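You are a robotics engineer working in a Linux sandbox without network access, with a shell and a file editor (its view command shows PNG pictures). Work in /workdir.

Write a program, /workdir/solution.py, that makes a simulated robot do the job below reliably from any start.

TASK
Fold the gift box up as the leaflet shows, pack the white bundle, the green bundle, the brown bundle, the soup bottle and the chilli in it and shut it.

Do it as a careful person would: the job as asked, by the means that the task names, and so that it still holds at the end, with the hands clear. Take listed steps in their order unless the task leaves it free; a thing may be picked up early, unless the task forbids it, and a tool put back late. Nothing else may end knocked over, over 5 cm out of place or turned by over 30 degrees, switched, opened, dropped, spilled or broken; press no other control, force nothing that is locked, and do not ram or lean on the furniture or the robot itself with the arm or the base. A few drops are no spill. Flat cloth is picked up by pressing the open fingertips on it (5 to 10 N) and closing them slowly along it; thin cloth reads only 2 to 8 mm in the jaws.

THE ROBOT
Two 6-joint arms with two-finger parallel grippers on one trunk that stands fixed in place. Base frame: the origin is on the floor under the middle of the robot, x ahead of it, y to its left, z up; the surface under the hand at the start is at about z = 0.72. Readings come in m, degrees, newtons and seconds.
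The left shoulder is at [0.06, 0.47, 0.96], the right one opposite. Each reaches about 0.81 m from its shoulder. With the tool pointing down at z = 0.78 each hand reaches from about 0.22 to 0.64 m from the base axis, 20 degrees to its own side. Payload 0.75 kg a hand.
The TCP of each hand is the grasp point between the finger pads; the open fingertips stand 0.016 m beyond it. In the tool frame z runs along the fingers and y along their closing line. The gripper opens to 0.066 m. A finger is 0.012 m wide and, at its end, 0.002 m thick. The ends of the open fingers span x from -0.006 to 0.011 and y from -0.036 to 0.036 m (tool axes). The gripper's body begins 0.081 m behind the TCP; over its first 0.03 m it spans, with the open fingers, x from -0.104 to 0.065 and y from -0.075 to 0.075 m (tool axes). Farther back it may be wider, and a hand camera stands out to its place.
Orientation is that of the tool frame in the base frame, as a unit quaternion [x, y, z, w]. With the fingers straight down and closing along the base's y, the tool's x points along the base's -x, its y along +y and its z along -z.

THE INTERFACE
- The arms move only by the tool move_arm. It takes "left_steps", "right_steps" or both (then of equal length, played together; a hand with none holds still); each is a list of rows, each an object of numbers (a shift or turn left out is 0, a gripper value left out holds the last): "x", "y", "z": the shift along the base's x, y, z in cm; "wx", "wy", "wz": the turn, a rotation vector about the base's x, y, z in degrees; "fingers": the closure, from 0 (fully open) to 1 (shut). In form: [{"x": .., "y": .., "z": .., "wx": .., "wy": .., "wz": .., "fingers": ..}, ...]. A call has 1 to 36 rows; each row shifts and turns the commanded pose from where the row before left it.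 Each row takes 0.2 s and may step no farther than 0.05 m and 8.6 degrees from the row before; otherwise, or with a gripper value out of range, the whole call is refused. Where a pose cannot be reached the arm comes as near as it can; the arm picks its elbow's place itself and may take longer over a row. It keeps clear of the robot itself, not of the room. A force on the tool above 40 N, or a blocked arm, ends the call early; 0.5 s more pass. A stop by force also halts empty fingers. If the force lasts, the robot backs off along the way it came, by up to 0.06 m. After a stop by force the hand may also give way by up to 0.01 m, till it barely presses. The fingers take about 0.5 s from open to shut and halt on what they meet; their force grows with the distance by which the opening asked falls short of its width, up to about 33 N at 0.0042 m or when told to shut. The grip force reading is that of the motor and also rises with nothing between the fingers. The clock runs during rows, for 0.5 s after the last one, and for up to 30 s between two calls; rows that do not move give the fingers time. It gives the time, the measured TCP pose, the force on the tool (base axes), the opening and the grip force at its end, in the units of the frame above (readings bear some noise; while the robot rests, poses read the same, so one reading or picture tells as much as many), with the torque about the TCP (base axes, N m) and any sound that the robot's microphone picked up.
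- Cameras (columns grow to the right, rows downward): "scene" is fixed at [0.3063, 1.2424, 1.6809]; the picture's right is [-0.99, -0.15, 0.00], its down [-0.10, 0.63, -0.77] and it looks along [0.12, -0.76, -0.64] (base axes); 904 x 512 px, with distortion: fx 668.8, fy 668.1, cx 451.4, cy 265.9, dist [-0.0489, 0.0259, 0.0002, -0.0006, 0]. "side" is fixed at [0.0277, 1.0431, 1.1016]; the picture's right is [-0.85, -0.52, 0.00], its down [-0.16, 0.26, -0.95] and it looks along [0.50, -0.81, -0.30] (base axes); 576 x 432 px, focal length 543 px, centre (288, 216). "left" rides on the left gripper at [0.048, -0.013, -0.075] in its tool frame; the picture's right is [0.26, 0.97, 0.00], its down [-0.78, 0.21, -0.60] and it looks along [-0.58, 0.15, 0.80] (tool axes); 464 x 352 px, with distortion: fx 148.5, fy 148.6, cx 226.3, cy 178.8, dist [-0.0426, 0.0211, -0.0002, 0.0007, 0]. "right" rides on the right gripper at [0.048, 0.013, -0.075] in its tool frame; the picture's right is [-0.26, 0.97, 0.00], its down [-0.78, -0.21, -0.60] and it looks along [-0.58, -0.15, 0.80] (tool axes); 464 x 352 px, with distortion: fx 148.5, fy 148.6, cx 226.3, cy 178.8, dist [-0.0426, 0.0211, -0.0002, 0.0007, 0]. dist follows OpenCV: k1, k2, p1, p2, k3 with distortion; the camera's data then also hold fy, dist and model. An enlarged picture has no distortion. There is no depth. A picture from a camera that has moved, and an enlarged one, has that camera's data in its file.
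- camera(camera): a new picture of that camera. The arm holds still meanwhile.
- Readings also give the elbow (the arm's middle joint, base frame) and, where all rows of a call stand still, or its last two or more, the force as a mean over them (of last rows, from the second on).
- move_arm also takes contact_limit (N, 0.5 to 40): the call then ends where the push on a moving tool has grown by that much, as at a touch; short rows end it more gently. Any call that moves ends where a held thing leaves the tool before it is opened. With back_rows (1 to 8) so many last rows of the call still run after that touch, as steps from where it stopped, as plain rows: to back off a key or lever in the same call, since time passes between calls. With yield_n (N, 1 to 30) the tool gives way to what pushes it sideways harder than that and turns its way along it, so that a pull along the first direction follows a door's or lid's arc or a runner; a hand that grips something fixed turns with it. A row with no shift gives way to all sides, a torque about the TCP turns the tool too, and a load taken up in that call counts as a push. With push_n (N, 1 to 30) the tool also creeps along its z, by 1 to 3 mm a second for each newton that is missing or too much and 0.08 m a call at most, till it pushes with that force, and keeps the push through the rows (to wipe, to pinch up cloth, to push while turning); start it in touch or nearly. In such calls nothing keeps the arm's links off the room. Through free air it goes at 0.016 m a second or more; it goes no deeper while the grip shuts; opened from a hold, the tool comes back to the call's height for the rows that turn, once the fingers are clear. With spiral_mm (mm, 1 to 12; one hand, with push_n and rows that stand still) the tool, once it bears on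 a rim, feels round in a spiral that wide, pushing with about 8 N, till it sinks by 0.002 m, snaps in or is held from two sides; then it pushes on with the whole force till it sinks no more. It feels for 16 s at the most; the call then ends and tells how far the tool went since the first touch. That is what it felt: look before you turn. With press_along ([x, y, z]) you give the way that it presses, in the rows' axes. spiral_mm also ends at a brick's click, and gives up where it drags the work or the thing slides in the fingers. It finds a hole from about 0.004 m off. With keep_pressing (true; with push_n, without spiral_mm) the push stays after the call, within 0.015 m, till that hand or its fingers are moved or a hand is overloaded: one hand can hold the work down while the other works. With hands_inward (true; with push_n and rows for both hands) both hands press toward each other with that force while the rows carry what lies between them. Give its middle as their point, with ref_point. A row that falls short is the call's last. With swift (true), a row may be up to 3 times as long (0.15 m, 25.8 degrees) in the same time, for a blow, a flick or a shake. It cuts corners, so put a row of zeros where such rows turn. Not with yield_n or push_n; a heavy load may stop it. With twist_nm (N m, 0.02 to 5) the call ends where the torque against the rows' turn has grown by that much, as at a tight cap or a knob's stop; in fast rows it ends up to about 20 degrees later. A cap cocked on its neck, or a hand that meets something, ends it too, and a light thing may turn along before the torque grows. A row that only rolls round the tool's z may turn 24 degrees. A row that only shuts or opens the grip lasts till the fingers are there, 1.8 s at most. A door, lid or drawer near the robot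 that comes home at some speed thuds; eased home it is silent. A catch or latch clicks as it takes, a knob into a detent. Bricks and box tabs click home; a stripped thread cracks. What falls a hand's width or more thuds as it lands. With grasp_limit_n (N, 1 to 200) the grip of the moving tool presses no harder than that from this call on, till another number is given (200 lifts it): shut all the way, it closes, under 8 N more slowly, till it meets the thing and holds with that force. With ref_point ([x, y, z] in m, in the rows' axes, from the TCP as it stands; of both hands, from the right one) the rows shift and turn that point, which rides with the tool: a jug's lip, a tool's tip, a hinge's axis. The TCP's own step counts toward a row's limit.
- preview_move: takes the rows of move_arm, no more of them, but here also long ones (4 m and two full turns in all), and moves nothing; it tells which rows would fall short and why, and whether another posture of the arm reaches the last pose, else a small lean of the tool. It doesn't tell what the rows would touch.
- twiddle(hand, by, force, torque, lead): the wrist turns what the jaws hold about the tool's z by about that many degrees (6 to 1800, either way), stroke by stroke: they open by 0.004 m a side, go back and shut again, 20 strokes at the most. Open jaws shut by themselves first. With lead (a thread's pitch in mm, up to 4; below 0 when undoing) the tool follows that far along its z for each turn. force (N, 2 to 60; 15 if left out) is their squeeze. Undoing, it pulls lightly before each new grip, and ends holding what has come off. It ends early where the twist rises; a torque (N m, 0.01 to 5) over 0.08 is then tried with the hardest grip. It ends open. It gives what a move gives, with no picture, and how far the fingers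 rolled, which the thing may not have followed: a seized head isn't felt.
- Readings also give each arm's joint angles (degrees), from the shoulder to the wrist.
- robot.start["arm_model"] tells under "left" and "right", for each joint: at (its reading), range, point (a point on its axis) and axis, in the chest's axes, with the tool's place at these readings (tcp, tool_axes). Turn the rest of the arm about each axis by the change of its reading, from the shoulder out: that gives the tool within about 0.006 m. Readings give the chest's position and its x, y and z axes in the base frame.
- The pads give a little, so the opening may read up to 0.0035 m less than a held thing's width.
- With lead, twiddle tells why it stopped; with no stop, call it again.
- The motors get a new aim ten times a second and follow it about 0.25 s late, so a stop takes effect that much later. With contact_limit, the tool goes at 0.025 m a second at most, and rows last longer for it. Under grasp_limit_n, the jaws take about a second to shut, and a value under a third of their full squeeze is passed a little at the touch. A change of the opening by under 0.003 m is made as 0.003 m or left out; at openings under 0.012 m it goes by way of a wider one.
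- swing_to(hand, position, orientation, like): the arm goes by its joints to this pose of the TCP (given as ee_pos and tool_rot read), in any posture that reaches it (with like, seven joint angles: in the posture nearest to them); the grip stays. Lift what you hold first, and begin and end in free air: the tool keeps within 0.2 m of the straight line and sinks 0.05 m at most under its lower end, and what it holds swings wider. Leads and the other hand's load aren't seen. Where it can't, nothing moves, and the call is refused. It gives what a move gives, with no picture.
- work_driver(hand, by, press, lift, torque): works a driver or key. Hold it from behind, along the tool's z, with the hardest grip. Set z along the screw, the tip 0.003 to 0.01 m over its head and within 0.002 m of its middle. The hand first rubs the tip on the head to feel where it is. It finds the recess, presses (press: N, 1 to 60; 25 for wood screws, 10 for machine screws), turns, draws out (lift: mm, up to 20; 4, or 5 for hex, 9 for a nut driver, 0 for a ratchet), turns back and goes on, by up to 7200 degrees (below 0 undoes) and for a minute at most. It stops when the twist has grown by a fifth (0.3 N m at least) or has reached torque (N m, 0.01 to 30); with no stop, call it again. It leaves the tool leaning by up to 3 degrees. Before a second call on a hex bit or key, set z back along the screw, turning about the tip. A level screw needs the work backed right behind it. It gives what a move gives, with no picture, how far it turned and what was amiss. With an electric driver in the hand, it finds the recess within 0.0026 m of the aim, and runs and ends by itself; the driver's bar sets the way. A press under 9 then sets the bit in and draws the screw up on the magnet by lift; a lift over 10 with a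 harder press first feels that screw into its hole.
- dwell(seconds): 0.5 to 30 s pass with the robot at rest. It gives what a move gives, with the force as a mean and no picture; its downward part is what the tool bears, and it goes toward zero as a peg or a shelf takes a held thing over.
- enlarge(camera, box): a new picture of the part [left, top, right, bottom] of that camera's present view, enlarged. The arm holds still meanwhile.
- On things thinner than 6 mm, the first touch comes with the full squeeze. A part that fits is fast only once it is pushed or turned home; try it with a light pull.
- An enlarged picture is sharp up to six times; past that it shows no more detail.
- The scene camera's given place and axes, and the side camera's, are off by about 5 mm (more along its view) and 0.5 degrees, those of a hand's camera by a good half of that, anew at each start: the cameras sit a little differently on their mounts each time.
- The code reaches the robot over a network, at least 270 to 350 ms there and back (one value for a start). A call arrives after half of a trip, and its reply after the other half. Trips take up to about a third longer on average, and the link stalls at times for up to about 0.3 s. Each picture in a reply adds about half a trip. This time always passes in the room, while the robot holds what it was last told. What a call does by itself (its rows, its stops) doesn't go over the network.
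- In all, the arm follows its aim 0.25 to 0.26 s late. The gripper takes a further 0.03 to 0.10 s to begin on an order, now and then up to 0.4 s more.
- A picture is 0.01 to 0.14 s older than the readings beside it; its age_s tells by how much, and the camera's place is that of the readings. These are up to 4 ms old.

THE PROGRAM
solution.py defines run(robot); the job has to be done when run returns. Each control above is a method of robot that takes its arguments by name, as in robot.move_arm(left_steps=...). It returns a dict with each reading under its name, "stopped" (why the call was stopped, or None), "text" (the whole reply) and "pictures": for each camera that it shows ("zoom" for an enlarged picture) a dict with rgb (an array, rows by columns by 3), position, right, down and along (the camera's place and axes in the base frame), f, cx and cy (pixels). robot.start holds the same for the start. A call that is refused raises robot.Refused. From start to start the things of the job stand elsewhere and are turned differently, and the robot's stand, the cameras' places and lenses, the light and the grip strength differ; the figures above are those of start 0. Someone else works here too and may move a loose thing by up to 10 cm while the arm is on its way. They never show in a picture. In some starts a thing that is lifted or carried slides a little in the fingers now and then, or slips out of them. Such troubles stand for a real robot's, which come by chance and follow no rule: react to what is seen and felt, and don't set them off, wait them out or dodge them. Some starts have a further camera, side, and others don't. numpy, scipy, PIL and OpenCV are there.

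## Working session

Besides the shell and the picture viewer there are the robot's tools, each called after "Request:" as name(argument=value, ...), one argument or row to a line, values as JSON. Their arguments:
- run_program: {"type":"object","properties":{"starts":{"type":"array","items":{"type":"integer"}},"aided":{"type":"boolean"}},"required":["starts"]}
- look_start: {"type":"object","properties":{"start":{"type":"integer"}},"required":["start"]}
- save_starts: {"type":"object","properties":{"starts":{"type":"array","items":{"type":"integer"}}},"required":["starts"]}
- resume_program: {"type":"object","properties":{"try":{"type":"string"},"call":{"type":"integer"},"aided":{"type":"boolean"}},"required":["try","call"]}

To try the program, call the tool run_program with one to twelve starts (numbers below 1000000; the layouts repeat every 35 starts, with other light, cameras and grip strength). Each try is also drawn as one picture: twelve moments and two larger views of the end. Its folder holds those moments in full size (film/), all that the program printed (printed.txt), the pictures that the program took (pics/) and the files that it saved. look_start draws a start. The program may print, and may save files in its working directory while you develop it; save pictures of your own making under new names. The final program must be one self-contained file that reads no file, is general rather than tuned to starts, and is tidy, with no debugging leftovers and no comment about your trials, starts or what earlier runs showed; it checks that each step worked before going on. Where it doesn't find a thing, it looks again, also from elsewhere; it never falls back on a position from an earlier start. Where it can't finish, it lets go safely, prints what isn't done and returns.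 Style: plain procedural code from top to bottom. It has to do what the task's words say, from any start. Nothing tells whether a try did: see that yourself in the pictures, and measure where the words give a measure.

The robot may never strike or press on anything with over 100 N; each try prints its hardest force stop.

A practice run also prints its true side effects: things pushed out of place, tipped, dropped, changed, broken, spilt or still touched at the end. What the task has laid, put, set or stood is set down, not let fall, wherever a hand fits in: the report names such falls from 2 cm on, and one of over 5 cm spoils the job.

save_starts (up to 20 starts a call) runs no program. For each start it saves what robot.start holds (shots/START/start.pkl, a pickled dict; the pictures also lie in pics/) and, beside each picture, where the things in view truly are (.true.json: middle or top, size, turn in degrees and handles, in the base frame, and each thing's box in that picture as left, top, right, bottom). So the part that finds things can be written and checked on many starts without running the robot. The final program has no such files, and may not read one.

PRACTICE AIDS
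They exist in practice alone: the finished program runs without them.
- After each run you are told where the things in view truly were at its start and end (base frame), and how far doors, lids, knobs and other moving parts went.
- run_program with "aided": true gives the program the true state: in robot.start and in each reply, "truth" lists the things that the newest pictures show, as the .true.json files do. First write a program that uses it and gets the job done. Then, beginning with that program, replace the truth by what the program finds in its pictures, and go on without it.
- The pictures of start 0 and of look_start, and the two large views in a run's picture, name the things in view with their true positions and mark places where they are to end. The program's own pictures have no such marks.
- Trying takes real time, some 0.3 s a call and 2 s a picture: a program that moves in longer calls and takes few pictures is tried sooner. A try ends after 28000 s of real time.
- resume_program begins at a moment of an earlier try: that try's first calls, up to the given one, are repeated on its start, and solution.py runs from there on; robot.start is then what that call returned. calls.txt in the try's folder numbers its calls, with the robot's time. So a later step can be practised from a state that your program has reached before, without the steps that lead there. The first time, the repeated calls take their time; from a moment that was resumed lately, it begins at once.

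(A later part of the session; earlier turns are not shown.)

```bash
cd /workdir/src; cat e_fold.py
```

```text
# ------------------------------------------------------------------------------------------ folding

# Where the box lies for each part of the work, so that both arms reach what they have to:
# x, y, yaw and how far the yaw may be off.
SIDES_STATION = (398, 85, 5, 2.5)
PRYING_STATION = (405, 145, 5, 9)
FRONT_STATION = (385, -25, 0, 2)
LID_STATION = (395, -62, 0, 2.5)


def hold(hand, spot, R, width, force=20):
    """Press the fingertips on flat card."""
    hover(hand, (*spot, 120), R, OPEN)
    move(hand, at((*spot, 70), R, width), at((*spot, 15), R))
    work(hand, at((*spot, 3), R), step=3)
    press(hand, force)
    require(finger(hand)[2] < 10, f"the {hand} hand did not get down to the card")


def drag(hand, poses, pull):
    """Pull the box through these poses (x, y, yaw) under the pressing fingertips, and let go."""
    point, R = finger(hand), tip_pose(hand, joints(hand))[1]
    for pose in poses + poses[-1:]:
        state["box"].update(zip(POSE, pose))
        start, end = tip_pose(hand, joints(hand))[0], at(point, R)["p"]
        push = pull * (end - start) / max(4, length(end - start)) - 14 * UP
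        work(hand, over(start, R, push=push), over(end, R, push=push), step=12)
    press(hand, 0)
    rise(hand, 120)


def slide(station):
    """Drag the box to a station by its floor, and turn it by its lid while the other hand pins the floor."""
    x, y, yaw, tolerance = state["station"] = station
    pin = np.array([0, -25, 0])
    for slack in np.linspace(1, 1.5, 10):
        left, right = (box_frame()[0].T @ pointing(90, 0, lean) for lean in (20, -np.interp(y, [50, 145], [20, 42])))
        hover("left", (0, 25, 120), left, OPEN)
        (axes, origin), turn = box_frame(), yaw - state["box"]["yaw"]
        way = np.array([x, y, 0]) + rz(yaw) @ pin - origin - axes @ pin
        if length(way) < 5 * slack and abs(turn) < tolerance * slack:
            return
        if length(way) > 12 or abs(turn) < tolerance * slack:
            hold("left", (0, 25), left, 0, 14)
            drag("left", [(*(origin + way)[:2], state["box"]["yaw"])], 3.5)
            continue
        spot = np.clip(2.5 * state["box"]["yaw"], -80, 80), 265
        swing("left", at((*spot, 120), pointing(-90)))
        hold("right", pin[:2], right, 0, 7)
        hold("left", spot, pointing(-90), 0, 14)
        axes, origin = box_frame()
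        drag("left", [(*(origin + axes @ pin - rz(angle) @ pin)[:2], angle)
                      for angle in state["box"]["yaw"] + turn * np.array([0.6, 1.2])], 5)
        rise("right", 120)
        rest("right")
    raise Trouble("the box can't be slid into place")


def crease(name, along):
    """A point of a panel's crease on the table, the way out from it and the panel's depth."""
    panel = PANELS[name]
    out = np.cross(UP, panel["axis"])
    hinge = panel["hinge"] + np.abs(panel["axis"]) * along
    return hinge, out, ((panel["outline"] - hinge[:2]) @ out[:2]).max()


def pry(hand, name, along, heading):
    """Lift a flat panel's edge: one finger stands on the crease, the other rocks the edge up.

    First the hand leans outward till the inner finger slips, which shows that the outer one is on the table.
    """
    if state["box"].get(name, 0) > 8:
        return
    hinge, out, depth = crease(name, along)
    inner = -np.sign(pointing(heading)[:, 1] @ out) / 2
    width, point = depth + 11, hinge - 6.5 * out

    def leaning(angle):
        return pointing(heading, *(angle * out[:2]))

    for lean, force in ((3, 12), (2.5, 12), (1.5, 11), (3.5, 12), (0.5, 12), (3, 14), (2, 10), (4.5, 12)):
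        R, y = leaning(lean), inner * width
        hover(hand, point + 100 * UP, R, width, y)
        move(hand, at(point + 25 * UP, R, y=y))
        move(hand, at(point + 10 * UP, R, y=y), step=8)
        work(hand, at(point + 3 * UP, R, y=y), step=2)
        press(hand, 20, y)
        grip(hand, 0, force)
        gripped, pivot = opening(hand), finger(hand, inner * opening(hand))
        while opening(hand) > max(gripped - 1.5, depth - 2) and lean < 8:
            lean += 0.5
            work(hand, at(pivot, leaning(lean), y=inner * gripped, push=-21 * UP))
        y = inner * opening(hand)
        pivot = finger(hand, y)
        if -9 < opening(hand) - depth < 9:
            work(hand, *[at(pivot, leaning(a), y=y, push=-21 * UP) for a in (*np.arange(lean, -1.2, -0.4), -36)], turn=3)
            if opening(hand) > depth - 12:
                R = leaning(-36)
                move(hand, at(pivot, R, width, y, push=-10 * UP), at(pivot + 8 * UP, R, y=y),
                     at(pivot + 80 * UP, leaning(-15), y=y))
                state["box"][name] = 16
                return
        press(hand, 0)
        rise(hand, 100)
        rest("right")
        slide(state["station"])
    raise Trouble(f"the {name} panel can't be lifted off the table")


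def push_over(hand, name, along, R, end, force=0, seconds=0):
    """Hook a finger under a pried panel, push it over to the angle end, press it there and let go."""
    hinge, out, depth = crease(name, along)
    y = OPEN / 2 * np.sign(R[:, 1] @ out)
    start = state["box"][name]

    def ray(angle):
        return out * np.cos(np.radians(angle)) + UP * np.sin(np.radians(angle))

    def behind(angle):
        reach, below = np.interp(angle, [60, 100], [depth, depth - 9]), np.interp(angle, [60, 100], [16, 0])
        point = hinge + reach * ray(angle) + (HALF_CARD - below) * UP - HALF_CARD * ray(angle + 90)
        return np.maximum(point, [-np.inf, -np.inf, 3])

    outside = hinge + out * (depth * ray(start) @ out + 8)
    move(hand, at(outside + 80 * UP, R, OPEN, y))
    move(hand, at(outside + max(5, behind(start)[2]) * UP, R, y=y), step=15)
    work(hand, *[at(behind(angle), R, y=y, push=2.5 * ray(max(angle, 60) + 90))
                 for angle in np.linspace(start, end, 12)], step=6)
    if force:
        work(hand, at(behind(end + 8), R, y=y, push=(2.5 + 0.1 * force) * ray(end + 90) - 0.9 * force * UP))
    if seconds:
        wait(seconds)
    clear = behind(0.5 * end) + 5 * out
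    move(hand, *[at(point, R, y=y) for point in (behind(110), behind(90), clear, clear + 60 * UP)], step=12)


def fold_up(name, along, R, wanted, overfolds):
    """Overfold a pried panel with the left hand until it stays at the wanted angle or beyond."""
    hinge, out, _ = crease(name, along)
    above = hinge - 25 * out + 130 * UP
    hover("left", above, R, OPEN)
    for overfold in overfolds:
        if state["box"][name] < wanted:
            push_over("left", name, along, R, *overfold)
            state["box"][name] = wanted + 5
            state["box"].update({ear: -40 for ear, panel in PANELS.items() if panel["parent"] == name})
            hover("left", above, R, OPEN)
    require(state["box"][name] > wanted - 4, f"the {name} does not stay up")


def twist_ear(hand, name, heading):
    """Take an ear of a standing side by its faces and turn it in, well past the right angle."""
    hinge = PANELS[name]["hinge"]
    s, t = np.sign(hinge[:2])

    def on_ear(angle, height=36):
        turn = rz(s * t * angle)
        return hinge + turn @ [0, t * 36, height], turn @ pointing(heading)

    for _ in range(3):
        if state["box"][name] > 60:
            return
        hover(hand, *on_ear(-12, 110), OPEN)
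        move(hand, at(*on_ear(-12, 80)), at(*on_ear(-12)), step=15)
        grip(hand, 0, 25)
        held = 0.7 < opening(hand) < 8
        if held:
            work(hand, *[at(*on_ear(angle)) for angle in np.linspace(-12, 160, 25)], turn=8)
            held = opening(hand) > 0.7
            work(hand, *[at(*on_ear(angle)) for angle in np.linspace(160, 88, 10)], turn=8)
        grip(hand, 30)
        rise(hand, 110)
        if held:
            state["box"][name] = 83
    require(state["box"][name] > 60, f"the {name} can't be turned in")


def measure_arms():
    slide(SIDES_STATION)
    rest("left")
    calibrate(NEAR_STANDS)


def pry_sides():
    slide(PRYING_STATION)
    pry("left", "far side", 45, -90)
    pry("left", "near side", 0, -90)


def raise_sides_and_back_ears():
    slide(SIDES_STATION)
    rest("left")
    hold("right", (15, -70), pointing(-90, 0, -30), 20)
    for end, along in (("near", 20), ("far", 40)):
        if state["box"].get(end + " back ear", 0) < 60:
            fold_up(end + " side", along, pointing(90, 0, 10), 89, [(140, 20, 15), (142, 21, 30), (144, 21, 30)])
    twist_ear("left", "far back ear", -90)
    twist_ear("left", "near back ear", 90)
    rise("right", 110)
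    rest("right")


def turn_front_ears_in():
    slide(FRONT_STATION)
    hold("left", (0, 25), pointing(90, 0, 20), 40)
    twist_ear("right", "far front ear", 90)
    twist_ear("right", "near front ear", -90)
    rise("left", 130)


FRONT_U = 60  # where along the front wall the right hand works
WALL_TOP = 57


def front_ray(angle):
    return rx(-angle) @ [0, -1, 0]


def lift_front_wall():
    """Get the shut fingers under the front wall and push it upright."""
    R, foot = pointing(0, 0, -42), np.array([FRONT_U, -81.5, HALF_CARD])
    hover("right", (FRONT_U, -150, 110), pointing(60, 0, -15), OPEN)
    move("right", at((FRONT_U, -207, 90), R, 0))
    move("right", at((FRONT_U, -207, 60), R), at((FRONT_U, -207, 5), R), step=15)
    move("right", at((FRONT_U, -188, 4), R), step=5)
    work("right", *[at(foot + np.interp(a, [0, 60], [104, 90]) * front_ray(a), R, push=1.5 * front_ray(max(a, 45) + 90))
                    for a in np.linspace(5, 88, 16)], step=10)
    state["box"].update(front=50, top=20, inner=20)


def roll_inner_wall():
    """Open the fingers to push the inner wall over the ears and down, then pinch both walls at the foot.

    The pinch jams if it is too high, or so low that the wall's edge catches on the pad.
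    """
    def lowered(z):
        share, width = np.interp(z, [20, 55], [0, 1]), np.interp(z, [30, 55], [41, 50])
        return at((FRONT_U, -43, z), pointing(0, 6 - 6 * share, -25 * share), width, width / 2, push=-4 * UP)

    def pinched(z, width, force=0):
        return at((FRONT_U, -84, z), pointing(0, 6), width, -width / 2, push=-force * UP)

    R, top = pointing(0, 0, -25), np.array([FRONT_U, -81.5, 54.7])
    work("right", at(top + 35 * front_ray(95), R, 0, push=1.5 * front_ray(190)),
         *[at(top + 35 * front_ray(a), R, 52, 26, push=a / 60 * front_ray(a + 90)) for a in range(110, 180, 11)],
         lowered(52), step=6)
    for depth in (12.5, 17, 9, 21):
        work("right", *map(lowered, (42, 30, 20)), step=4)
        for z in range(18, -2, -2):
            if finger("right")[2] > depth:
                work("right", lowered(z))
        z = finger("right")[2] - 4
        work("right", pinched(z, 30, 1), pinched(z, 10), step=2)
        grip("right", 0)
        for _ in range(3):
            if opening("right") > 11:
                wait(2)
        if opening("right") < 12:
            break
        work("right", pinched(z + 5, 42), step=2)
    require(7 < opening("right") < 12, "the inner wall did not fold down")


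def hold_wall_top(hand, u, v, R, force):
    """Press the shut fingertips on the narrow top of the front wall."""
    for spot in ((u, v), (u, v - 3), (u, v + 3), (u, v)):
        rise(hand, 110)
        hover(hand, (*spot, 110), R, OPEN)
        move(hand, at((*spot, 85), R, 0), at((*spot, 68), R), step=10)
        work(hand, at((*spot, WALL_TOP - 1), R), at((*spot, WALL_TOP - 3), R, push=-4 * UP), step=3)
        if finger(hand)[2] > WALL_TOP - 4:
            return press(hand, force)
    raise Trouble("the top of the front wall can't be felt")


def lock_front_wall():
    """Press on the top of the double wall and ease the pinch, till the tabs click home."""
    state["fixed"] = ("front", "top", "inner", "far side", "near side", "far front ear", "near front ear")
    state["box"].update(dict.fromkeys(state["fixed"], 90))
    hold_wall_top("left", -68, -79, pointing(75, -20, 14), 10)
    for force in (20, 24, 28):
        grip("right", 0, 3)
        press("left", force)
        grip("right", 13, 3)
        if state["clicks"] >= 2:
            break
        press("left", 6)
        grip("right", 0)
    rise("left", 110)
    grip("right", 30)
    rise("right", 110)
    if state["clicks"] < 2:
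        state["fixed"] = ()
        state["box"].update(front=55, top=50, inner=55)
        raise Trouble("the tabs did not click home")


def fold_front_wall():
    pry("right", "inner", 0, 0)
    hold("left", (0, 25), pointing(90, 0, 28), 40)
    lift_front_wall()
    roll_inner_wall()
    lock_front_wall()


def raise_wings_and_flap():
    """The wings must stand square to pass inside the walls; the flap's spring is to hold the lid shut."""
    rest("right")
    slide(LID_STATION)
    pry("left", "far wing", 240, -90)
    pry("left", "near wing", 240, -90)
    pry("left", "flap", 0, 0)
    rest("left")
    hold("right", (-40, 175), pointing(-90, 0, -30), 0)
    for name in ("near wing", "far wing"):
        fold_up(name, 250, pointing(90, 0, 10), 88, [(168, 5), (168, 12, 5), (168, 18, 15)])
    fold_up("flap", 60, pointing(0), 49, [(116,), (125,), (135,)])
    rise("right", 130)
    rest("left")


LID_PANELS = ("back", "lid", "flap", "far wing", "near wing")
BEHIND_BACK = 84.3  # v of a fingertip that touches the upright back wall


def on_lid(back, lid, along, above=0):
    """A point of the lid, at these angles of the back wall's and the lid's creases."""
    return np.array([0, 81.5, HALF_CARD]) + rx(back) @ ([0, 53.2, 0] + rx(lid) @ [0, along, above])


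def on_flap(back, lid, flap, along, above=0):
    return on_lid(back, lid, 153.1) + rx(back + lid + flap) @ [0, along, above]


def raise_lid():
    """Pull the lid up by its flap, keeping it taut so that the bend goes into the back wall's crease."""
    def by_flap(back, along=22, taut=False):
        lean = max(34 - back, -11)
        pull = taut * rx(back) @ [0, np.interp(back, [0, 60], [3, 7]), 1]
        return at(on_flap(back, 0, 90 - back - lean, along) + [-50, 0, 0], pointing(0, 0, lean), push=pull)

    hold("right", (-50, 12), pointing(0, 0, -20), 0, 22)
    start = state["box"].get("back", 0)
    swing("left", dict(by_flap(start, 110), width=42))
    move("left", by_flap(start, 80), by_flap(start))
    grip("left", 0, 25)
    for back in np.linspace(start, 74, 4)[1:]:
        work("left", *[by_flap(angle, taut=True) for angle in np.linspace(start, back, 6)], step=15)
        require(0.7 < opening("left") < 8, "the lid's flap is not in the fingers")
        state["loose"], state["box"]["back"], start = LID_PANELS, 0.55 * (back - 20), back
    wait(15)
    work("left", *map(by_flap, np.linspace(74, 32, 8)), step=15)
    grip("left", 55)
    move("left", by_flap(32, 100))
    rest("left")
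    rise("right", 130)


def astride(lid, push, v=BEHIND_BACK, z=45):
    """The left hand with one fingertip behind the back wall, at v and z, and the other on the lid."""
    R = pointing(0, 0, 92.7 - 0.9 * lid)
    return at([0, v, z] - OPEN * R[:, 1], R, OPEN, -OPEN / 2, push)


def felt_lid():
    """The lid's angle, from the left finger that bears on it."""
    upper, lower = finger("left", -OPEN / 2), finger("left", OPEN / 2)
    return 89.5 - np.degrees(np.arctan2(upper[2] - WALL_TOP, lower[1] - 2 - upper[1]))


def lower_lid(lid, down, ahead):
    """Rock the left hand till the lid has this angle, pressing harder while it lags. Gives that force."""
    work("left", astride(lid, (0, -ahead, -down)), turn=3)
    while felt_lid() < lid - 2.5 and down < 13:
        down += 2
        work("left", astride(lid, (0, -ahead, -down)))
    return down


def push_lid_over():
    """Hold the box by its front wall, get under the lid and push it up and half over the box."""
    R, low = pointing(0, 0, -36), pointing(0, 0, 68)
    hold_wall_top("right", 0, -81, R, 18)
    if length(box_frame()[1][:2] - LID_STATION[:2]) > 30:
        drag("right", [(*LID_STATION[:2], state["box"]["yaw"])], 4)
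        hold_wall_top("right", 0, -81, R, 18)
    swing("left", at((0, 380, 130), pointing(0, 0, 30), 0))
    move("left", at((0, 350, 50), low), at((0, 250, 50), low))
    work("left", at((0, 229, 86), low), at((0, 179, 141), low, OPEN, -OPEN / 2), astride(27, (0, -1, 0), 165, 42),
         astride(27, (0, -2, 0), 110, 42), astride(27, (0, -3, -1), z=38), step=12)
    require(finger("left", OPEN / 2)[1] < BEHIND_BACK + 12, "the back wall did not come up")
    lower_lid(54, 2, 2)
    require(felt_lid() > 49, "the lid's wings did not go in")
    lower_lid(54, 2, 0)
    press("right", 0)
    move("right", at((0, -85, 66), R), at((0, -160, 90), R))


def tuck_flap():
    """Lower the lid step by step, while the right hand bends the flap in past the front wall."""
    R, force = pointing(0, 0, -35), 2

    def bending(lid, flap, force):
        point = on_flap(89, lid, flap, np.interp(lid, [70, 80], [28, 19]), -3)
        point[1] += np.clip(finger("left", OPEN / 2)[1] - BEHIND_BACK, -3, 6)
        return at(point, R, push=(0, force, 0))

    def bend(*aims):
        work("right", *aims, step=5)
        return np.clip(force + 0.4 * (in_box_frame(aims[-1]["p"]) - finger("right"))[1], 1, 7)

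    lower_lid(62, 2, 0)
    move("right", at((0, -160, 170), R), bending(55, 0, 0))
    force = bend(*[bending(62, flap, force * (flap > 70)) for flap in np.linspace(0, 110, 12)])
    for flap in (110, 119, 128):
        down = lower_lid(62, 2, force / 2)
        for lid in range(62, 81, 3):
            force = bend(bending(min(lid, felt_lid() + 5), flap, force))
            down = lower_lid(lid, down, force / 2)
            if felt_lid() < lid - 3.5:
                break
        else:
            work("right", at((0, -88, 68), R), step=4)
            move("right", at((0, -150, 120), R))
            return
    raise Trouble("the lid's flap does not pass the front wall")


def lid_is_down():
    """Whether, seen from the front, the lid's red print begins right behind the front wall."""
    swing("right", at((0, -170, 170), pointing(90, 0, 10), OPEN))
    view = take_view("right")
    axes, origin = box_frame()
    band = origin + table_grid((-70, -58), (70, -52), 2, WALL_TOP) @ axes.T
    return sample(tones(view)["red"], project(view, band)).mean() > 0.3


def shut_lid():
    push_lid_over()
    tuck_flap()
    lower_lid(93, 4, 0)
    require(felt_lid() > 88, "the lid does not go down")
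    rise("left", 120)
    rest("left")
    wait(10)
    require(lid_is_down(), "the lid does not stay down")
    rest("right")


def let_go():
    """Stop pushing, open the fingers and take the hands away."""
    for hand in HANDS:
        try:
            start_afresh(hand)
            press(hand, 0)
            grip(hand, min(OPEN, opening(hand) + 15))
            rise(hand, 130)
            rest(hand)
        except (Trouble, state["robot"].Refused) as trouble:
            print(f"The {hand} hand could not be taken away: {trouble}.")


def look_around():
    rest("right")
    calibrate(FAR_STANDS)


def pack_things():
    for name in THINGS:
        if name not in state["packed"]:
            bring(name, pack=True)
            state["packed"].append(name)


# A step that goes wrong is begun again; it leaves out what is done already.
STEPS = [look_around, clear_table, measure_arms, pry_sides, raise_sides_and_back_ears, clear_table,
         turn_front_ears_in, fold_front_wall, raise_wings_and_flap, raise_lid, pack_things, shut_lid]


def begin(robot):
    state.clear()
    state.update(robot=robot, reply=robot.start, clicks=0, rounds=[], searches=0, things={}, packed=[],
                 fixed=(), loose=(), box=dict(zip(POSE, SIDES_STATION)))
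    for hand in HANDS:
        state[hand] = dict(errors=np.zeros(16), width=opening(hand))
        start_afresh(hand)


def attempt(step):
    """Tells whether the step worked."""
    try:
        step()
    except (Trouble, state["robot"].Refused) as trouble:
        print(f"Trouble: {trouble}.")
        let_go()
        return False
    return True


def run(robot):
    begin(robot)
    for number, step in enumerate(STEPS):
        if not any(attempt(step) for _ in range(3)):
            print("Not done: " + ", ".join(left.__name__.replace("_", " ") for left in STEPS[number:]))
            return
    print("The box is folded, packed and shut.")
```

```bash
cd /workdir/src; cat shim.py; cat dry.py marg.py mk off.py x_full.py x_in.py; cat ../dev/sum
```

```text
# ===== development shim (not part of the final program)
import pickle, traceback, sys, time
np.set_printoptions(suppress=True, linewidth=200, precision=1)
D = dict(n=0, truth={}, now={}, last=[], views=[], snaps={}, off=np.zeros(3), cheat=(), dry=False, t0=time.time())
TRUE = {'front':'front wall','top':'wall top','inner':'inner wall','back':'back wall','flap':'lid flap','far wing':'right lid wing','near wing':'left lid wing'}
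SHORT = {n:''.join(w[0] for w in n.split()).upper() if ' ' in n else n[:2].title() for n in PANELS}
def say(*a):
    with open('out.txt','a') as f: print(*a,file=f)
def true_box(T):
    if 'gift box' not in T: return {}
    c=np.array(T['gift box']['centre'])*1000; b=dict(x=c[0],y=c[1],yaw=T['gift box']['yaw'])
    for n in list(PANELS)[1:]:
        t=T.get('gift box '+TRUE.get(n,n.replace('far','right').replace('near','left')))
        if t: b[n]=t['now']
    if 'gift box lid' in T and 'back' not in b:
        p=(np.array(T['gift box lid']['pivot'])*1000-c)@rz(b['yaw']); a=np.degrees(np.arctan2(p[2],p[1]-81.5)); b['back']=a if a>2 else 0
    return b
def true_thing(n): t=D['truth'][n]; return np.array([t['centre'][0]*1000,t['centre'][1]*1000,t['yaw']*(n!='chilli')])
def snap(): D['snaps'][D['n']]=pickle.dumps(({k:v for k,v in state.items() if k!='robot'},{k:D[k] for k in('n','truth','off')}))
class Spy:
    def __init__(z,r): z.r=r; z.Refused=r.Refused; z.start=z.note(r.start,0)
    def note(z,r,k=1):
        D['n']+=k; r=dict(r)
        if 'truth' in r: D['now']={t['name']:t for t in r.pop('truth')}; D['truth'].update(D['now'])
        if 'left_ee_pos' in r and k:
            x=[l[:170] for l in r['text'].split('\n') if not l.startswith(('t:','left_','right_','chest','left joints','right joints','truth')) and 'stops so far' not in l]
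            if x and not r.get('pictures'): say(D['n'],'!',x)
        return r
    def __getattr__(z,n): return lambda **k:z.note(getattr(z.r,n)(**k))
def where():
    f=sys._getframe(2); c=[]
    while f and f.f_code.co_name!='run':
        if f.f_code.co_name not in('work','move','play','press','wrapped','hover','see_box','take_view'): c.append('%s:%d'%(f.f_code.co_name[:9],f.f_lineno-f.f_code.co_firstlineno))
        f=f.f_back
    return c[0] if c else ''
def changes():
    b=true_box(D['now']); a=['%s%d'%(SHORT[k],round(v)) for k,v in b.items() if k in SHORT and abs(v)>.7]
    if b: a.insert(0,'[%d,%d,%d,t%d]'%(b['x'],b['y'],b['yaw'],D['now']['gift box']['tilt']))
    new=[x for x in a if x not in D['last']]; key=lambda x:re.match(r'\D+',x.replace('-','')).group(); D['last']=[x for x in D['last'] if key(x) not in map(key,new)]+new
    return ' '.join(new)
def show(h):
    q=joints(h); p,R,J=forward(h,q); Jt=(J[:3]+np.cross(J[3:].T,R@TIP).T).T/STIFFNESS[:,None]
    F=(state[h]['load'][:3]-np.linalg.lstsq(Jt,np.radians(q-state[h]['goal']),rcond=None)[0])@box_frame()[0]; p=finger(h); g=in_box_frame(tip_pose(h,state[h]['goal'])[0])
    say(D['n'],where(),('%s(%.0f %.0f %.1f) e(%.0f %.0f %.0f) f(%.0f %.0f %.0f) w%.1f'%(h[0].upper(),*p,*(p-g),*F,opening(h))).replace('-0 ','0 ').replace('-0)','0)'),changes())
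def traced(f):
    def wrapped(h,*a,**k):
        try: return f(h,*a,**k)
        finally: show(h)
    return wrapped
work,grip=traced(work),traced(grip)
play0=play
def play(*a): play0(*a); snap()
take_view0=take_view
def take_view(h):
    v=take_view0(h); D['views'].append(dict(v,rgb=cv2.imencode('.jpg',v['rgb'],[cv2.IMWRITE_JPEG_QUALITY,98,cv2.IMWRITE_JPEG_SAMPLING_FACTOR,0x111111])[1],n=D['n'],tag=where(),prior=dict(state['box']),things=dict(state['things']),truth=dict(D['truth']),now=list(D['now']),width=opening(h),off=D['off'])); snap(); return v
fit_outline0=fit_outline
def fit_outline(*a): r=fit_outline0(*a); D['q']=r[2:]; return r
see_box0=see_box
def see_box(h,*a):
    if D['dry']: return take_view(h)
    prior=dict(state['box'])
    view=see_box0(h,*a)
    b,t=state['box'],true_box(D['now'])
    snap()
    if not t: return say(D['n'],where(),'see',h[0],'%d/%.2f'%D['q'],' '.join('%s%.0f'%(SHORT.get(k,k),v) for k,v in b.items() if k not in SHORT or abs(v-prior[k])>2)) or view
    e=np.array([b[k]-t[k] for k in('x','y','yaw')])-D['off']; bad=[k for k in b if k in SHORT and k in t and k not in state['fixed'] and abs(b[k]-t[k])>3]
    say(D['n'],where(),'see',h[0],'%d/%.2f'%D['q'],e,' '.join('%s%.0f/%.0f'%(SHORT[k],b[k],t[k]) for k in bad))
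    return view
match_thing0=match_thing
def match_thing(view,n,lifted=0):
    if D['dry']: return state['things'].get(n,true_thing(n)),np.ones(1)-lifted
    r,m=match_thing0(view,n,lifted); w=where()
    if n in D['now'] and (m.min()>0 or 'look' in w):
        e=r-true_thing(n)-D['off']; e[2]=(e[2]+90)%180-90; say(D['n'],w,'spot',n,e,'%.2f@%d'%(m.min(),m.argmin()))
    elif 'look' in w: say(D['n'],w,'spot',n,r,'%.2f@%d'%(m.min(),m.argmin()))
    return r,m
solve_errors0=solve_errors
def solve_errors(rounds):
    r=solve_errors0(rounds); t=true_box(D['truth']); b=state['box']
    if t: D['off']=np.array([b['x']-t['x'],b['y']-t['y'],0])
    say(D['n'],'cal %.1f'%r,[sum(s['hand']==h for s in rounds[-1]) for h in HANDS],np.array(list(b.values())),D['off'],*[state[h]['errors'][10:13] for h in HANDS]); return r
plan_carry0=plan_carry
def plan_carry(h,n,p):
    r=plan_carry0(h,n,p)
    if r: say(D['n'],'plan',h,n,state['things'][n].round(),np.round(r[0]),np.round(r[1]))
    return r
def resume(run,n):
    a,b=pickle.loads(pickle.load(open(f'/workdir/runs/{run}/snaps.pkl','rb'))[n]); state.update(fixed={},loose=()); state.update(a); D.update(b)
def resume_any(*options):
    for run,n in options:
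        if abs(pickle.loads(pickle.load(open(f'/workdir/runs/{run}/snaps.pkl','rb'))[n])[0]['reply']['t']-state['robot'].start['t'])<3: return resume(run,n)
    raise KeyError(state['robot'].start['t'])
def steps(first=0,last=99):
    for s in STEPS[first:last]:
        def logged():
            say('==',s.__name__,D['n'],'t%.0f'%state['reply']['t']); snap()
            try: s()
            except Exception as e:
                say('TROUBLE',D['n'],repr(e)[:200],' '.join('%s:%d'%(f.name,f.lineno) for f in traceback.extract_tb(e.__traceback__)[1:] if f.name not in('wrapped','require')),changes()); raise
        assert any(attempt(logged) for _ in range(D.get('tries',3)))


def run(robot):
    robot=Spy(robot)
    if 'left_ee_pos' in robot.start: begin(robot)
    state['robot']=robot
    try: main()
    except Exception as e:
        say('FAIL',D['n'],repr(e)[:300],' '.join('%s:%d'%(f.name,f.lineno) for f in traceback.extract_tb(e.__traceback__)[2:]),changes())
    else: say('DONE',D['n'],'t%.0f'%state['reply']['t'],{SHORT.get(k,k):round(v) for k,v in true_box(D['now']).items()})
    finally:
        if not D['dry']: pickle.dump(D['views'],open('views.pkl','wb')); pickle.dump(D['snaps'],open('snaps.pkl','wb'))
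import sys,pickle,json,os,numpy as np
os.chdir('/workdir/tmp')
for s in map(int,sys.argv[1:]):
    open('out.txt','w').close(); G={}; exec(compile(open('/workdir/solution.py').read(),'solution.py','exec'),G); S=G['state']
    class Dry:
        Refused=KeyError
        def __init__(z):
            z.start=pickle.load(open(f'/workdir/shots/{s}/start.pkl','rb')); z.pics=z.start.pop('pictures'); z.r=dict(z.start,text='t:',stopped=None)
            z.start['truth']=[t for c in z.pics for t in json.load(open(f'/workdir/shots/{s}/pics/000_{c}.true.json'))['things']]
        def move_arm(z,**k):
            for h in('left','right'):
                q=S[h]['goal']; z.r[h+'_ee_pos']=G['forward'](h,q)[0]/1000+[0,0,.72]; z.r[h+'_joint angles']=np.insert(q,2,0)
                for row in k.get(h+'_steps',[]):
                    if 'fingers' in row:
                        w=66*(1-row['fingers']); f=sys._getframe()
                        while f and w==0:
                            n=f.f_code.co_name; w={'twist_ear':2,'raise_lid':2,'roll_inner_wall':10}.get(n,0) or (n=='pry' and f.f_locals['depth']+2) or (n=='take' and f.f_locals['wide']); f=f.f_back
                        z.r[h+'_gripper_width']=w/1000
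                    assert np.linalg.norm([row.get(a,0) for a in 'xyz'])<5 and np.linalg.norm([row.get('w'+a,0) for a in 'xyz'])<8.6,row
            z.r['t']+=1+.2*max(len(k.get(h+'_steps',[])) for h in('left','right')); S['clicks']+=1
            return dict(z.r)
        def dwell(z,seconds): z.r['t']+=seconds; return dict(z.r)
        def camera(z,camera): return dict(pictures={camera:z.pics[camera]})
    def cal(stands):
        if not S['rounds']: S['rounds']=[0]; S['box']={k:v for k,v in G['true_box'](G['D']['truth']).items() if k in('x','y','yaw')}
        for h in stands:
            for st in stands[h]:
                if G['solve'](h,np.array(st[:3]),G['pointing'](*st[3:])) is None: print('bad stand',h,st)
            G['rest'](h)
    G['calibrate']=cal; G['lid_is_down0']=G['lid_is_down']; G['lid_is_down']=lambda:G['lid_is_down0']() or 1; G['D']['dry']=True; G['snap']=lambda:0; G['run'](Dry()); L=open('out.txt').read().split('\n')
    if os.environ.get('P'): print('\n'.join(l for l in L if os.environ['P'] in l))
    print(s,L[-2][:250])
exec(open('/workdir/src/off.py').read()); fresh()
REC=pickle.load(open('/workdir/tmp/rec.pkl','rb')); G={}
a=np.radians(68.5+ELBOW_KINK)
def room(w):
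    r=length(w[:2]); e=UPPER_ARM*np.array([np.sin(a),np.cos(a)])
    far=np.sqrt(603**2-w[2]**2)
    if w[2]<605*np.cos(a): far=min(far,e[0]+np.sqrt(FOREARM**2-(w[2]-e[1])**2))
    return far-r
for st,n,h,p,R0 in REC:
    A=rz(st[2]); P=A@p+[st[0],st[1],0]; R=A@R0; w=P-R@TIP-HAND*R[:,2]-shoulder(h); q=inverse(h,P-R@TIP,R); H=HULL@R.T+P
    G.setdefault((st,n,h),[]).append((room(w),q[4],175-abs(q[5]),126-q[4],H[H[:,2]<170,0].min(initial=999),-H[:,0].max(),H[:,2].min()))
    if len(sys.argv)>1 and sys.argv[1] in n and h[0]==sys.argv[2]: print(n,p.round(),q.round(),round(room(w)))
print('room q5 q6lim q5lim xmin xmax zmin')
for k,v in G.items():
    m=np.min(v,0); bad=m<[25,25,12,8,195,-590,25]
    if bad.any(): print(k[1],k[2][0],' '.join(('*%d' if b else '%d')%abs(x) for x,b in zip(m,bad)))
#!/bin/bash
cd /workdir/src; cat [a-e]_*.py ${1:+shim.py} "$@" > ../solution.py; python3 -m py_compile ../solution.py; date
import pickle,glob,json,time,sys,os
for f in sorted(glob.glob('/workdir/src/[a-e]_*.py')): exec(compile(open(f).read(),f,'exec'))
sys.path.insert(0,'/workdir/dev'); from mont import mont
np.set_printoptions(suppress=True,linewidth=200,precision=1)
def fresh():
    state.clear(); state.update(clicks=0,rounds=[],box=dict(x=380,y=220,yaw=0),things={},fixed={},loose=(),**{h:dict(errors=np.zeros(16),width=OPEN) for h in HANDS})
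def draw(view,box,k=2,im=None,col=(0,0,255)):
    if im is None: im=cv2.resize(view['rgb'][...,::-1],None,fx=k,fy=k,interpolation=cv2.INTER_CUBIC)
    for q in project(view,rims(box)[0]): cv2.circle(im,tuple(map(int,(q*k-.5)*16)),8,col,-1,cv2.LINE_AA,4)
    return im
def load(run):
    fresh(); V=pickle.load(open(f'/workdir/runs/{run}/views.pkl','rb')); S=pickle.load(open(f'/workdir/runs/{run}/snaps.pkl','rb')); state.update(pickle.loads(S[max(S)])[0]); return [dict(v,rgb=cv2.imdecode(v['rgb'],1)) if v['rgb'].ndim<3 else v for v in V]
exec(''.join(l for l in re.findall(r'(?ms)^(TRUE =.*?\n|SHORT =.*?\n|def true_box.*?return b\n)',open('/workdir/src/shim.py').read())))
def main():
    steps()
    wait(30)
def main():
    resume_any(('065_start8',751),('065_start4',623),('065_start0',742),('065_start2',604),('065_start5',578))
    D['tries']=1
    steps(9)
    for _ in range(3):
        b=true_box(D['now']); say('end',*['%s%.1f'%(k,b[k]) for k in('back','lid','flap') if k in b]); wait(30)
#!/bin/bash
# summary of the newest batch
n=${1:-$(ls /workdir/runs | tail -1 | cut -c1-3)}
for d in /workdir/runs/${n}_*; do echo "# $(basename $d)"; grep -E "TROUBLE|FAIL|DONE|^end| ! " $d/out.txt | grep -v "held thing left" | cut -c1-${W:-190}; done; date
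```

```bash
cd /workdir; grep -n "cal " runs/068_start*/out.txt; echo; for s in 1 3 6 11 12 13 14; do echo "# $s"; grep -E "hold:5" runs/068_start$s/out.txt | head -8; done
```

```text
runs/068_start1/out.txt:2:39 cal 0.9 [6, 6] [391.8 120.2  35.1] [0.8 1.2 0. ] [-0.7 -1.  -0.2] [-1.5 -1.4 -0. ]
runs/068_start1/out.txt:78:302 cal 1.0 [12, 11] [398.4  83.2   6. ] [ 0.4 -0.8  0. ] [-1.2 -1.2 -0.3] [-1.9 -1.2 -0.2]
runs/068_start11/out.txt:2:39 cal 1.8 [6, 6] [418.9 135.3 -29.2] [0.9 1.3 0. ] [ 2.3  1.  -2. ] [-3.2 -1.9  6.4]
runs/068_start11/out.txt:80:315 cal 1.6 [12, 10] [395.4  87.7   3.3] [0.4 0.7 0. ] [ 2.1  0.7 -1.7] [-3.2 -1.6  6.3]
runs/068_start12/out.txt:2:39 cal 0.9 [6, 6] [343.2 159.    0.5] [-3.8  2.   0. ] [ 2.  -0.6 -1.2] [ 4.9  0.1 -7.6]
runs/068_start12/out.txt:55:278 cal 1.0 [12, 11] [399.1  81.3   2.2] [-2.9  0.3  0. ] [ 1.5 -0.7 -1.6] [ 4.9  0.2 -8. ]
runs/068_start13/out.txt:2:39 cal 1.2 [6, 6] [388.6 260.   13.1] [ 7.6 -6.   0. ] [ 1.8  1.3 -0.4] [-1.   1.6 -0.1]
runs/068_start13/out.txt:76:307 cal 1.3 [12, 11] [397.2  84.2   5. ] [ 5.2 -7.8  0. ] [ 2.   1.1 -1.1] [-1.2  1.8 -0.5]
runs/068_start14/out.txt:2:39 cal 1.2 [6, 6] [366.3 315.2  20.8] [ 6.3 -0.8  0. ] [ 2.6  1.2 -0.6] [ 1.8 -2.  -2. ]
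runs/068_start14/out.txt:70:278 cal 1.5 [12, 11] [400.7  81.    5.7] [ 6.7 -5.   0. ] [ 2.4  0.7 -0.4] [ 1.5 -2.1 -1.6]
runs/068_start15/out.txt:2:39 cal 1.2 [6, 5] [422.2 273.1   5. ] [2.2 6.1 0. ] [1.4 1.7 0.4] [ 2.3 -1.   0.1]
runs/068_start3/out.txt:2:39 cal 1.4 [6, 6] [451.3 144.4  16.9] [ 7.3 -7.6  0. ] [5.4 1.1 1.7] [ 1.1 -3.1 -0.5]
runs/068_start6/out.txt:2:39 cal 1.6 [6, 6] [369.5 223.9  10.3] [ 7.5 -1.1  0. ] [ 2.5 -0.8 -5.2] [-1.  -0.  -0.7]
runs/068_start6/out.txt:70:293 cal 1.6 [12, 11] [396.7  83.2   6. ] [ 5.7 -0.8  0. ] [ 2.  -1.1 -5. ] [-1.2 -0.  -1.6]

# 1
156 hold:5 L(1 24 5.1) e(0 0 1) f(0 0 -15) w0.0 [392,118,34,t0]
175 hold:5 R(4 -25 5.5) e(1 0 1) f(0 0 -7) w0.0 [385,80,33,t0]
181 hold:5 L(80 265 2.9) e(0 0 1) f(0 0 -16) w0.0 
198 hold:5 R(2 -24 5.2) e(0 0 1) f(0 1 -8) w0.0 
204 hold:5 L(28 266 3.4) e(0 0 1) f(0 0 -16) w0.0 
220 hold:5 L(1 23 5.3) e(1 -1 1) f(0 0 -15) w0.0 [413,83,6,t0]
311 hold:5 L(0 23 4.2) e(0 0 1) f(0 0 -15) w0.0 [398,83,5,t0]
349 hold:5 L(2 23 4.2) e(0 0 1) f(0 0 -15) w0.0 [402,143,6,t0]
# 3
152 hold:5 L(0 23 6.3) e(0 -1 1) f(0 0 -15) w0.0 [446,150,18,t0]
171 hold:5 R(4 -21 10.2) e(0 1 1) f(0 0 -8) w0.0 [394,94,16,t0]
199 hold:5 R(3 -20 10.0) e(1 1 1) f(0 0 -7) w0.0 [390,96,15,t0]
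227 hold:5 R(3 -22 10.1) e(1 0 1) f(-1 0 -7) w0.0 [386,98,15,t0]
# 6
175 hold:5 L(0 23 3.6) e(0 -1 1) f(0 0 -16) w0.0 [362,224,11,t0]
189 hold:5 R(0 -22 6.9) e(1 1 1) f(0 0 -8) w0.0 
195 hold:5 L(25 265 1.6) e(1 0 0) f(-1 0 -12) w0.0 
211 hold:5 L(2 25 4.1) e(0 0 1) f(0 0 -16) w0.0 
302 hold:5 L(3 25 4.9) e(0 0 1) f(1 -1 -16) w0.0 [391,83,6,t0]
332 hold:5 L(2 23 4.5) e(1 0 1) f(0 0 -14) w0.0 
372 hold:5 L(0 22 4.5) e(1 -1 1) f(0 0 -15) w0.0 
386 hold:5 R(17 -69 5.5) e(1 1 1) f(0 0 -21) w20.0 
# 11
143 hold:5 L(5 24 4.4) e(0 0 0) f(-1 0 -14) w0.0 
157 hold:5 R(2 -22 6.6) e(0 1 1) f(0 1 -8) w0.0 [412,86,-29,t0]
163 hold:5 L(-72 266 2.9) e(0 0 1) f(0 0 -15) w0.0 
183 hold:5 R(4 -25 6.1) e(0 0 1) f(0 0 -8) w0.0 [399,91,-9,t0]
189 hold:5 L(-21 266 2.8) e(0 0 1) f(0 0 -15) w0.0 
205 hold:5 L(0 24 4.5) e(0 0 1) f(0 0 -14) w0.0 [391,92,-2,t0]
219 hold:5 R(0 -22 6.9) e(1 1 1) f(0 0 -8) w0.0 
225 hold:5 L(-3 265 2.9) e(0 0 0) f(0 0 -13) w0.0 
# 12
196 hold:5 L(2 23 5.6) e(1 -1 1) f(-1 1 -15) w0.0 [348,155,0,t0]
287 hold:5 L(2 24 4.5) e(0 0 1) f(1 -1 -15) w0.0 
325 hold:5 L(1 25 4.9) e(0 0 1) f(0 0 -15) w0.0 [406,141,3,t0]
339 hold:5 R(4 -23 7.2) e(0 1 1) f(1 1 -9) w0.0 
345 hold:5 L(6 267 3.1) e(1 0 0) f(0 0 -14) w0.0 
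361 hold:5 L(1 24 4.7) e(0 0 0) f(1 -1 -15) w0.0 
375 hold:5 R(16 -69 7.1) e(0 1 1) f(0 0 -21) w19.9 
461 hold:5 L(0 23 4.5) e(0 -1 1) f(0 0 -15) w0.0 
# 13
189 hold:5 L(-1 22 6.1) e(1 -1 1) f(-1 1 -16) w0.0 [383,265,14,t0]
203 hold:5 R(1 -23 6.6) e(0 0 1) f(1 1 -8) w0.0 
209 hold:5 L(28 267 4.0) e(0 0 1) f(0 0 -17) w0.0 
225 hold:5 L(4 23 7.3) e(0 0 1) f(0 0 -16) w0.0 [399,94,6,t0]
316 hold:5 L(-1 23 4.9) e(0 0 1) f(0 0 -16) w0.0 
354 hold:5 L(1 26 4.8) e(0 0 1) f(0 0 -16) w0.7 
368 hold:5 R(16 -68 5.6) e(0 0 0) f(0 1 -21) w19.4 
442 hold:5 L(1 24 5.0) e(0 0 1) f(0 0 -15) w0.0 [394,91,5,t0]
# 14
154 hold:5 L(1 24 6.9) e(0 -1 1) f(0 0 -16) w0.0 
171 hold:5 R(5 -25 7.5) e(1 1 1) f(0 0 -7) w0.0 [387,96,18,t0]
177 hold:5 L(45 266 5.0) e(0 0 1) f(0 0 -16) w0.0 
196 hold:5 L(0 23 7.7) e(0 0 1) f(0 0 -15) w0.0 [404,95,7,t0]
287 hold:5 L(0 22 6.0) e(1 -1 1) f(0 0 -15) w0.0 [395,85,6,t0]
300 hold:5 L(2 23 6.0) e(1 0 1) f(0 0 -15) w0.0 [401,145,7,t0]
341 hold:5 L(4 23 5.8) e(1 -1 1) f(0 1 -15) w0.0 [396,146,7,t0]
370 hold:5 L(2 21 5.8) e(1 -1 1) f(0 0 -14) w0.0 [405,146,8,t0]
```

```bash
cd /workdir; grep -v "^$" runs/068_start15/out.txt | sed -n 1,90p
```

```text
== look_around 0 t0
39 cal 1.2 [6, 5] [422.2 273.1   5. ] [2.2 6.1 0. ] [1.4 1.7 0.4] [ 2.3 -1.   0.1]
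== clear_table 39 t88
42 survey:9 spot white bundle [ 1.3 -9.1  0.5] 0.30@8
42 survey:9 spot green bundle [ 3.3 -7.1  1. ] 0.30@0
42 survey:9 spot brown bundle [ 8.3 -0.6  1.5] 0.30@8
42 survey:9 spot soup bottle [ 6.9 -3.3  2. ] 0.16@4
48 survey:9 spot chilli [2.2 2.4 0. ] 0.01@3
67 plan right brown bundle [ 448. -274.   96.] [96.  0.  0.] [ 310. -550.   90.]
70 look_at_t:4 spot brown bundle [9.3 0.4 1. ] 0.30@8
74 take:8 R(-20 -546 7.0) e(1 0 -2) f(-1 0 3) w22.3 [420,267,4,t0]
79 set_down:6 R(-183 -810 7.8) e(0 1 -1) f(0 0 5) w29.5 
83 look_at_t:4 spot brown bundle [14.3 -4.1  1.5] 0.30@8
83 plan right green bundle [ 338. -116.  191.] [371.   0.   0.] [ 370. -550.  450.]
87 look_at_t:4 spot green bundle [ 7.3 -1.6  1. ] 0.30@8
91 take:8 R(-111 -375 8.1) e(2 0 -1) f(0 0 1) w22.3 
96 set_down:6 R(-122 -815 8.3) e(1 0 -1) f(-1 0 2) w29.5 
100 look_at_t:4 spot green bundle [13.8 -3.1  1. ] 0.30@8
100 plan right white bundle [406. -21. 180.] [360.   0.   0.] [ 430. -550.  270.]
104 look_at_t:4 spot white bundle [ 5.3 -2.1  1. ] 0.30@8
108 take:8 R(-34 -286 9.0) e(4 -1 0) f(1 1 -2) w22.3 
113 set_down:6 R(-63 -822 9.3) e(0 -1 0) f(1 0 -1) w29.5 
117 look_at_t:4 spot white bundle [13.3 -3.6  1.5] 0.30@8
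117 plan right soup bottle [ 561. -153.    5.] [  5. -10.   0.] [ 490. -550.   90.]
120 look_at_t:4 spot soup bottle [7.3 0.4 1.5] 0.26@3
124 take:8 R(106 -434 9.8) e(4 -1 1) f(-1 0 0) w31.6 
129 set_down:6 R(-4 -827 8.9) e(-1 -1 0) f(0 0 -1) w38.4 
133 look_at_t:4 spot soup bottle [13.3 -1.1  1.5] 0.29@1
133 plan right chilli [537.  32.   0.] [ 60 -43   0] [ 520 -475   90]
136 look_at_t:4 spot chilli [0.2 0.9 0. ] -0.14@3
143 survey:9 spot chilli [2.7 1.9 0. ] 0.00@3
165 plan right chilli [538.  31.   0.] [ 60 -43   0] [ 520 -475   90]
168 look_at_t:4 spot chilli [0.2 0.9 0. ] -0.14@3
172 survey:9 spot chilli [2.7 2.4 0. ] 0.03@3
197 plan right chilli [538.  32.   0.] [ 60 -43   0] [ 520 -475   90]
200 look_at_t:4 spot chilli [-0.3 -0.1  0. ] -0.14@3
228 survey:9 spot chilli [2.2 1.9 0. ] 0.01@3
228 plan right chilli [537.  31.   0.] [ 60 -43   0] [ 520 -475   90]
231 look_at_t:4 spot chilli [1.2 1.9 0. ] -0.12@3
256 survey:9 spot chilli [2.7 2.4 0. ] 0.05@3
256 plan right chilli [538.  32.   0.] [ 60 -43   0] [ 520 -475   90]
259 look_at_t:4 spot chilli [-0.3 -0.1  0. ] -0.15@3
272 survey:9 spot chilli [ 2.2 -1.1  0. ] 0.00@3
281 survey:9 spot chilli [2.2 2.4 0. ] 0.05@3
281 plan right chilli [537.  32.   0.] [ 60 -43   0] [ 520 -475   90]
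284 look_at_t:4 spot chilli [0.7 0.9 0. ] -0.15@3
303 survey:9 spot chilli [2.7 1.9 0. ] 0.01@3
313 plan right chilli [538.  31.   0.] [ 60 -43   0] [ 520 -475   90]
316 look_at_t:4 spot chilli [1.2 1.4 0. ] -0.14@3
332 survey:9 spot chilli [2.2 1.9 0. ] 0.05@3
332 plan right chilli [537.  31.   0.] [ 60 -43   0] [ 520 -475   90]
335 look_at_t:4 spot chilli [1.2 0.9 0. ] -0.15@3
345 survey:9 spot chilli [-4.8  3.4  0. ] 0.01@3
348 survey:9 spot chilli [1.7 1.9 0. ] 0.01@3
364 plan right chilli [537.  31.   0.] [ 60 -43   0] [ 520 -475   90]
367 look_at_t:4 spot chilli [0.7 0.9 0. ] -0.15@3
377 survey:9 spot chilli [2.2 1.9 0. ] 0.04@3
377 plan right chilli [537.  31.   0.] [ 60 -43   0] [ 520 -475   90]
380 look_at_t:4 spot chilli [0.7 0.4 0. ] -0.15@3
384 survey:9 spot chilli [-4.8  3.9  0. ] 0.00@3
387 survey:9 spot chilli [2.7 2.4 0. ] 0.03@3
409 plan right chilli [538.  32.   0.] [ 60 -43   0] [ 520 -475   90]
412 look_at_t:4 spot chilli [0.2 0.9 0. ] -0.14@3
416 survey:9 spot chilli [2.7 2.4 0. ] 0.06@3
416 plan right chilli [538.  32.   0.] [ 60 -43   0] [ 520 -475   90]
419 look_at_t:4 spot chilli [-0.3 -0.6  0. ] -0.16@3
447 survey:9 spot chilli [2.7 1.9 0. ] 0.03@3
TROUBLE 447 Trouble("the chilli can't be brought to its place") clear_table:1036 bring:1025 
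448 let_go:5 L(-51 101 170.2) e(-1 0 -1) f(-1 1 3) w66.0 
449 let_go:6 L(-51 101 170.2) e(-1 0 -1) f(-1 1 3) w66.0 
452 let_go:5 R(-96 -385 208.2) e(-1 0 -1) f(-1 -1 1) w65.4 
453 let_go:6 R(-96 -385 208.2) e(-1 0 -1) f(-1 -1 1) w65.4 
== clear_table 455 t1190
458 survey:9 spot white bundle [13.8 -7.1  1.5] 0.21@0
458 survey:9 spot green bundle [14.8 -8.6  1. ] 0.18@0
458 survey:9 spot brown bundle [15.8 -9.1  1.5] 0.21@0
464 survey:9 spot chilli [2.2 1.9 0. ] 0.00@3
468 survey:9 spot soup bottle [12.3 -3.1  0.5] 0.10@3
483 plan right chilli [537.  31.   0.] [ 60 -43   0] [ 535 -490   90]
486 look_at_t:4 spot chilli [1.2 0.9 0. ] -0.14@3
511 survey:9 spot chilli [2.7 1.9 0. ] 0.01@3
515 plan right chilli [538.  31.   0.] [ 60 -43   0] [ 535 -490   90]
518 look_at_t:4 spot chilli [0.7 0.9 0. ] -0.14@3
540 survey:9 spot chilli [2.7 2.4 0. ] 0.01@3
547 plan right chilli [538.  32.   0.] [ 60 -43   0] [ 535 -490   90]
550 look_at_t:4 spot chilli [1.2 0.9 0. ] -0.14@3
566 survey:9 spot chilli [-6.8  4.4  0. ] 0.01@3
569 survey:9 spot chilli [2.2 1.9 0. ] 0.05@3
569 plan right chilli [537.  31.   0.] [ 60 -43   0] [ 535 -490   90]
572 look_at_t:4 spot chilli [0.7 1.4 0. ] -0.14@3
```

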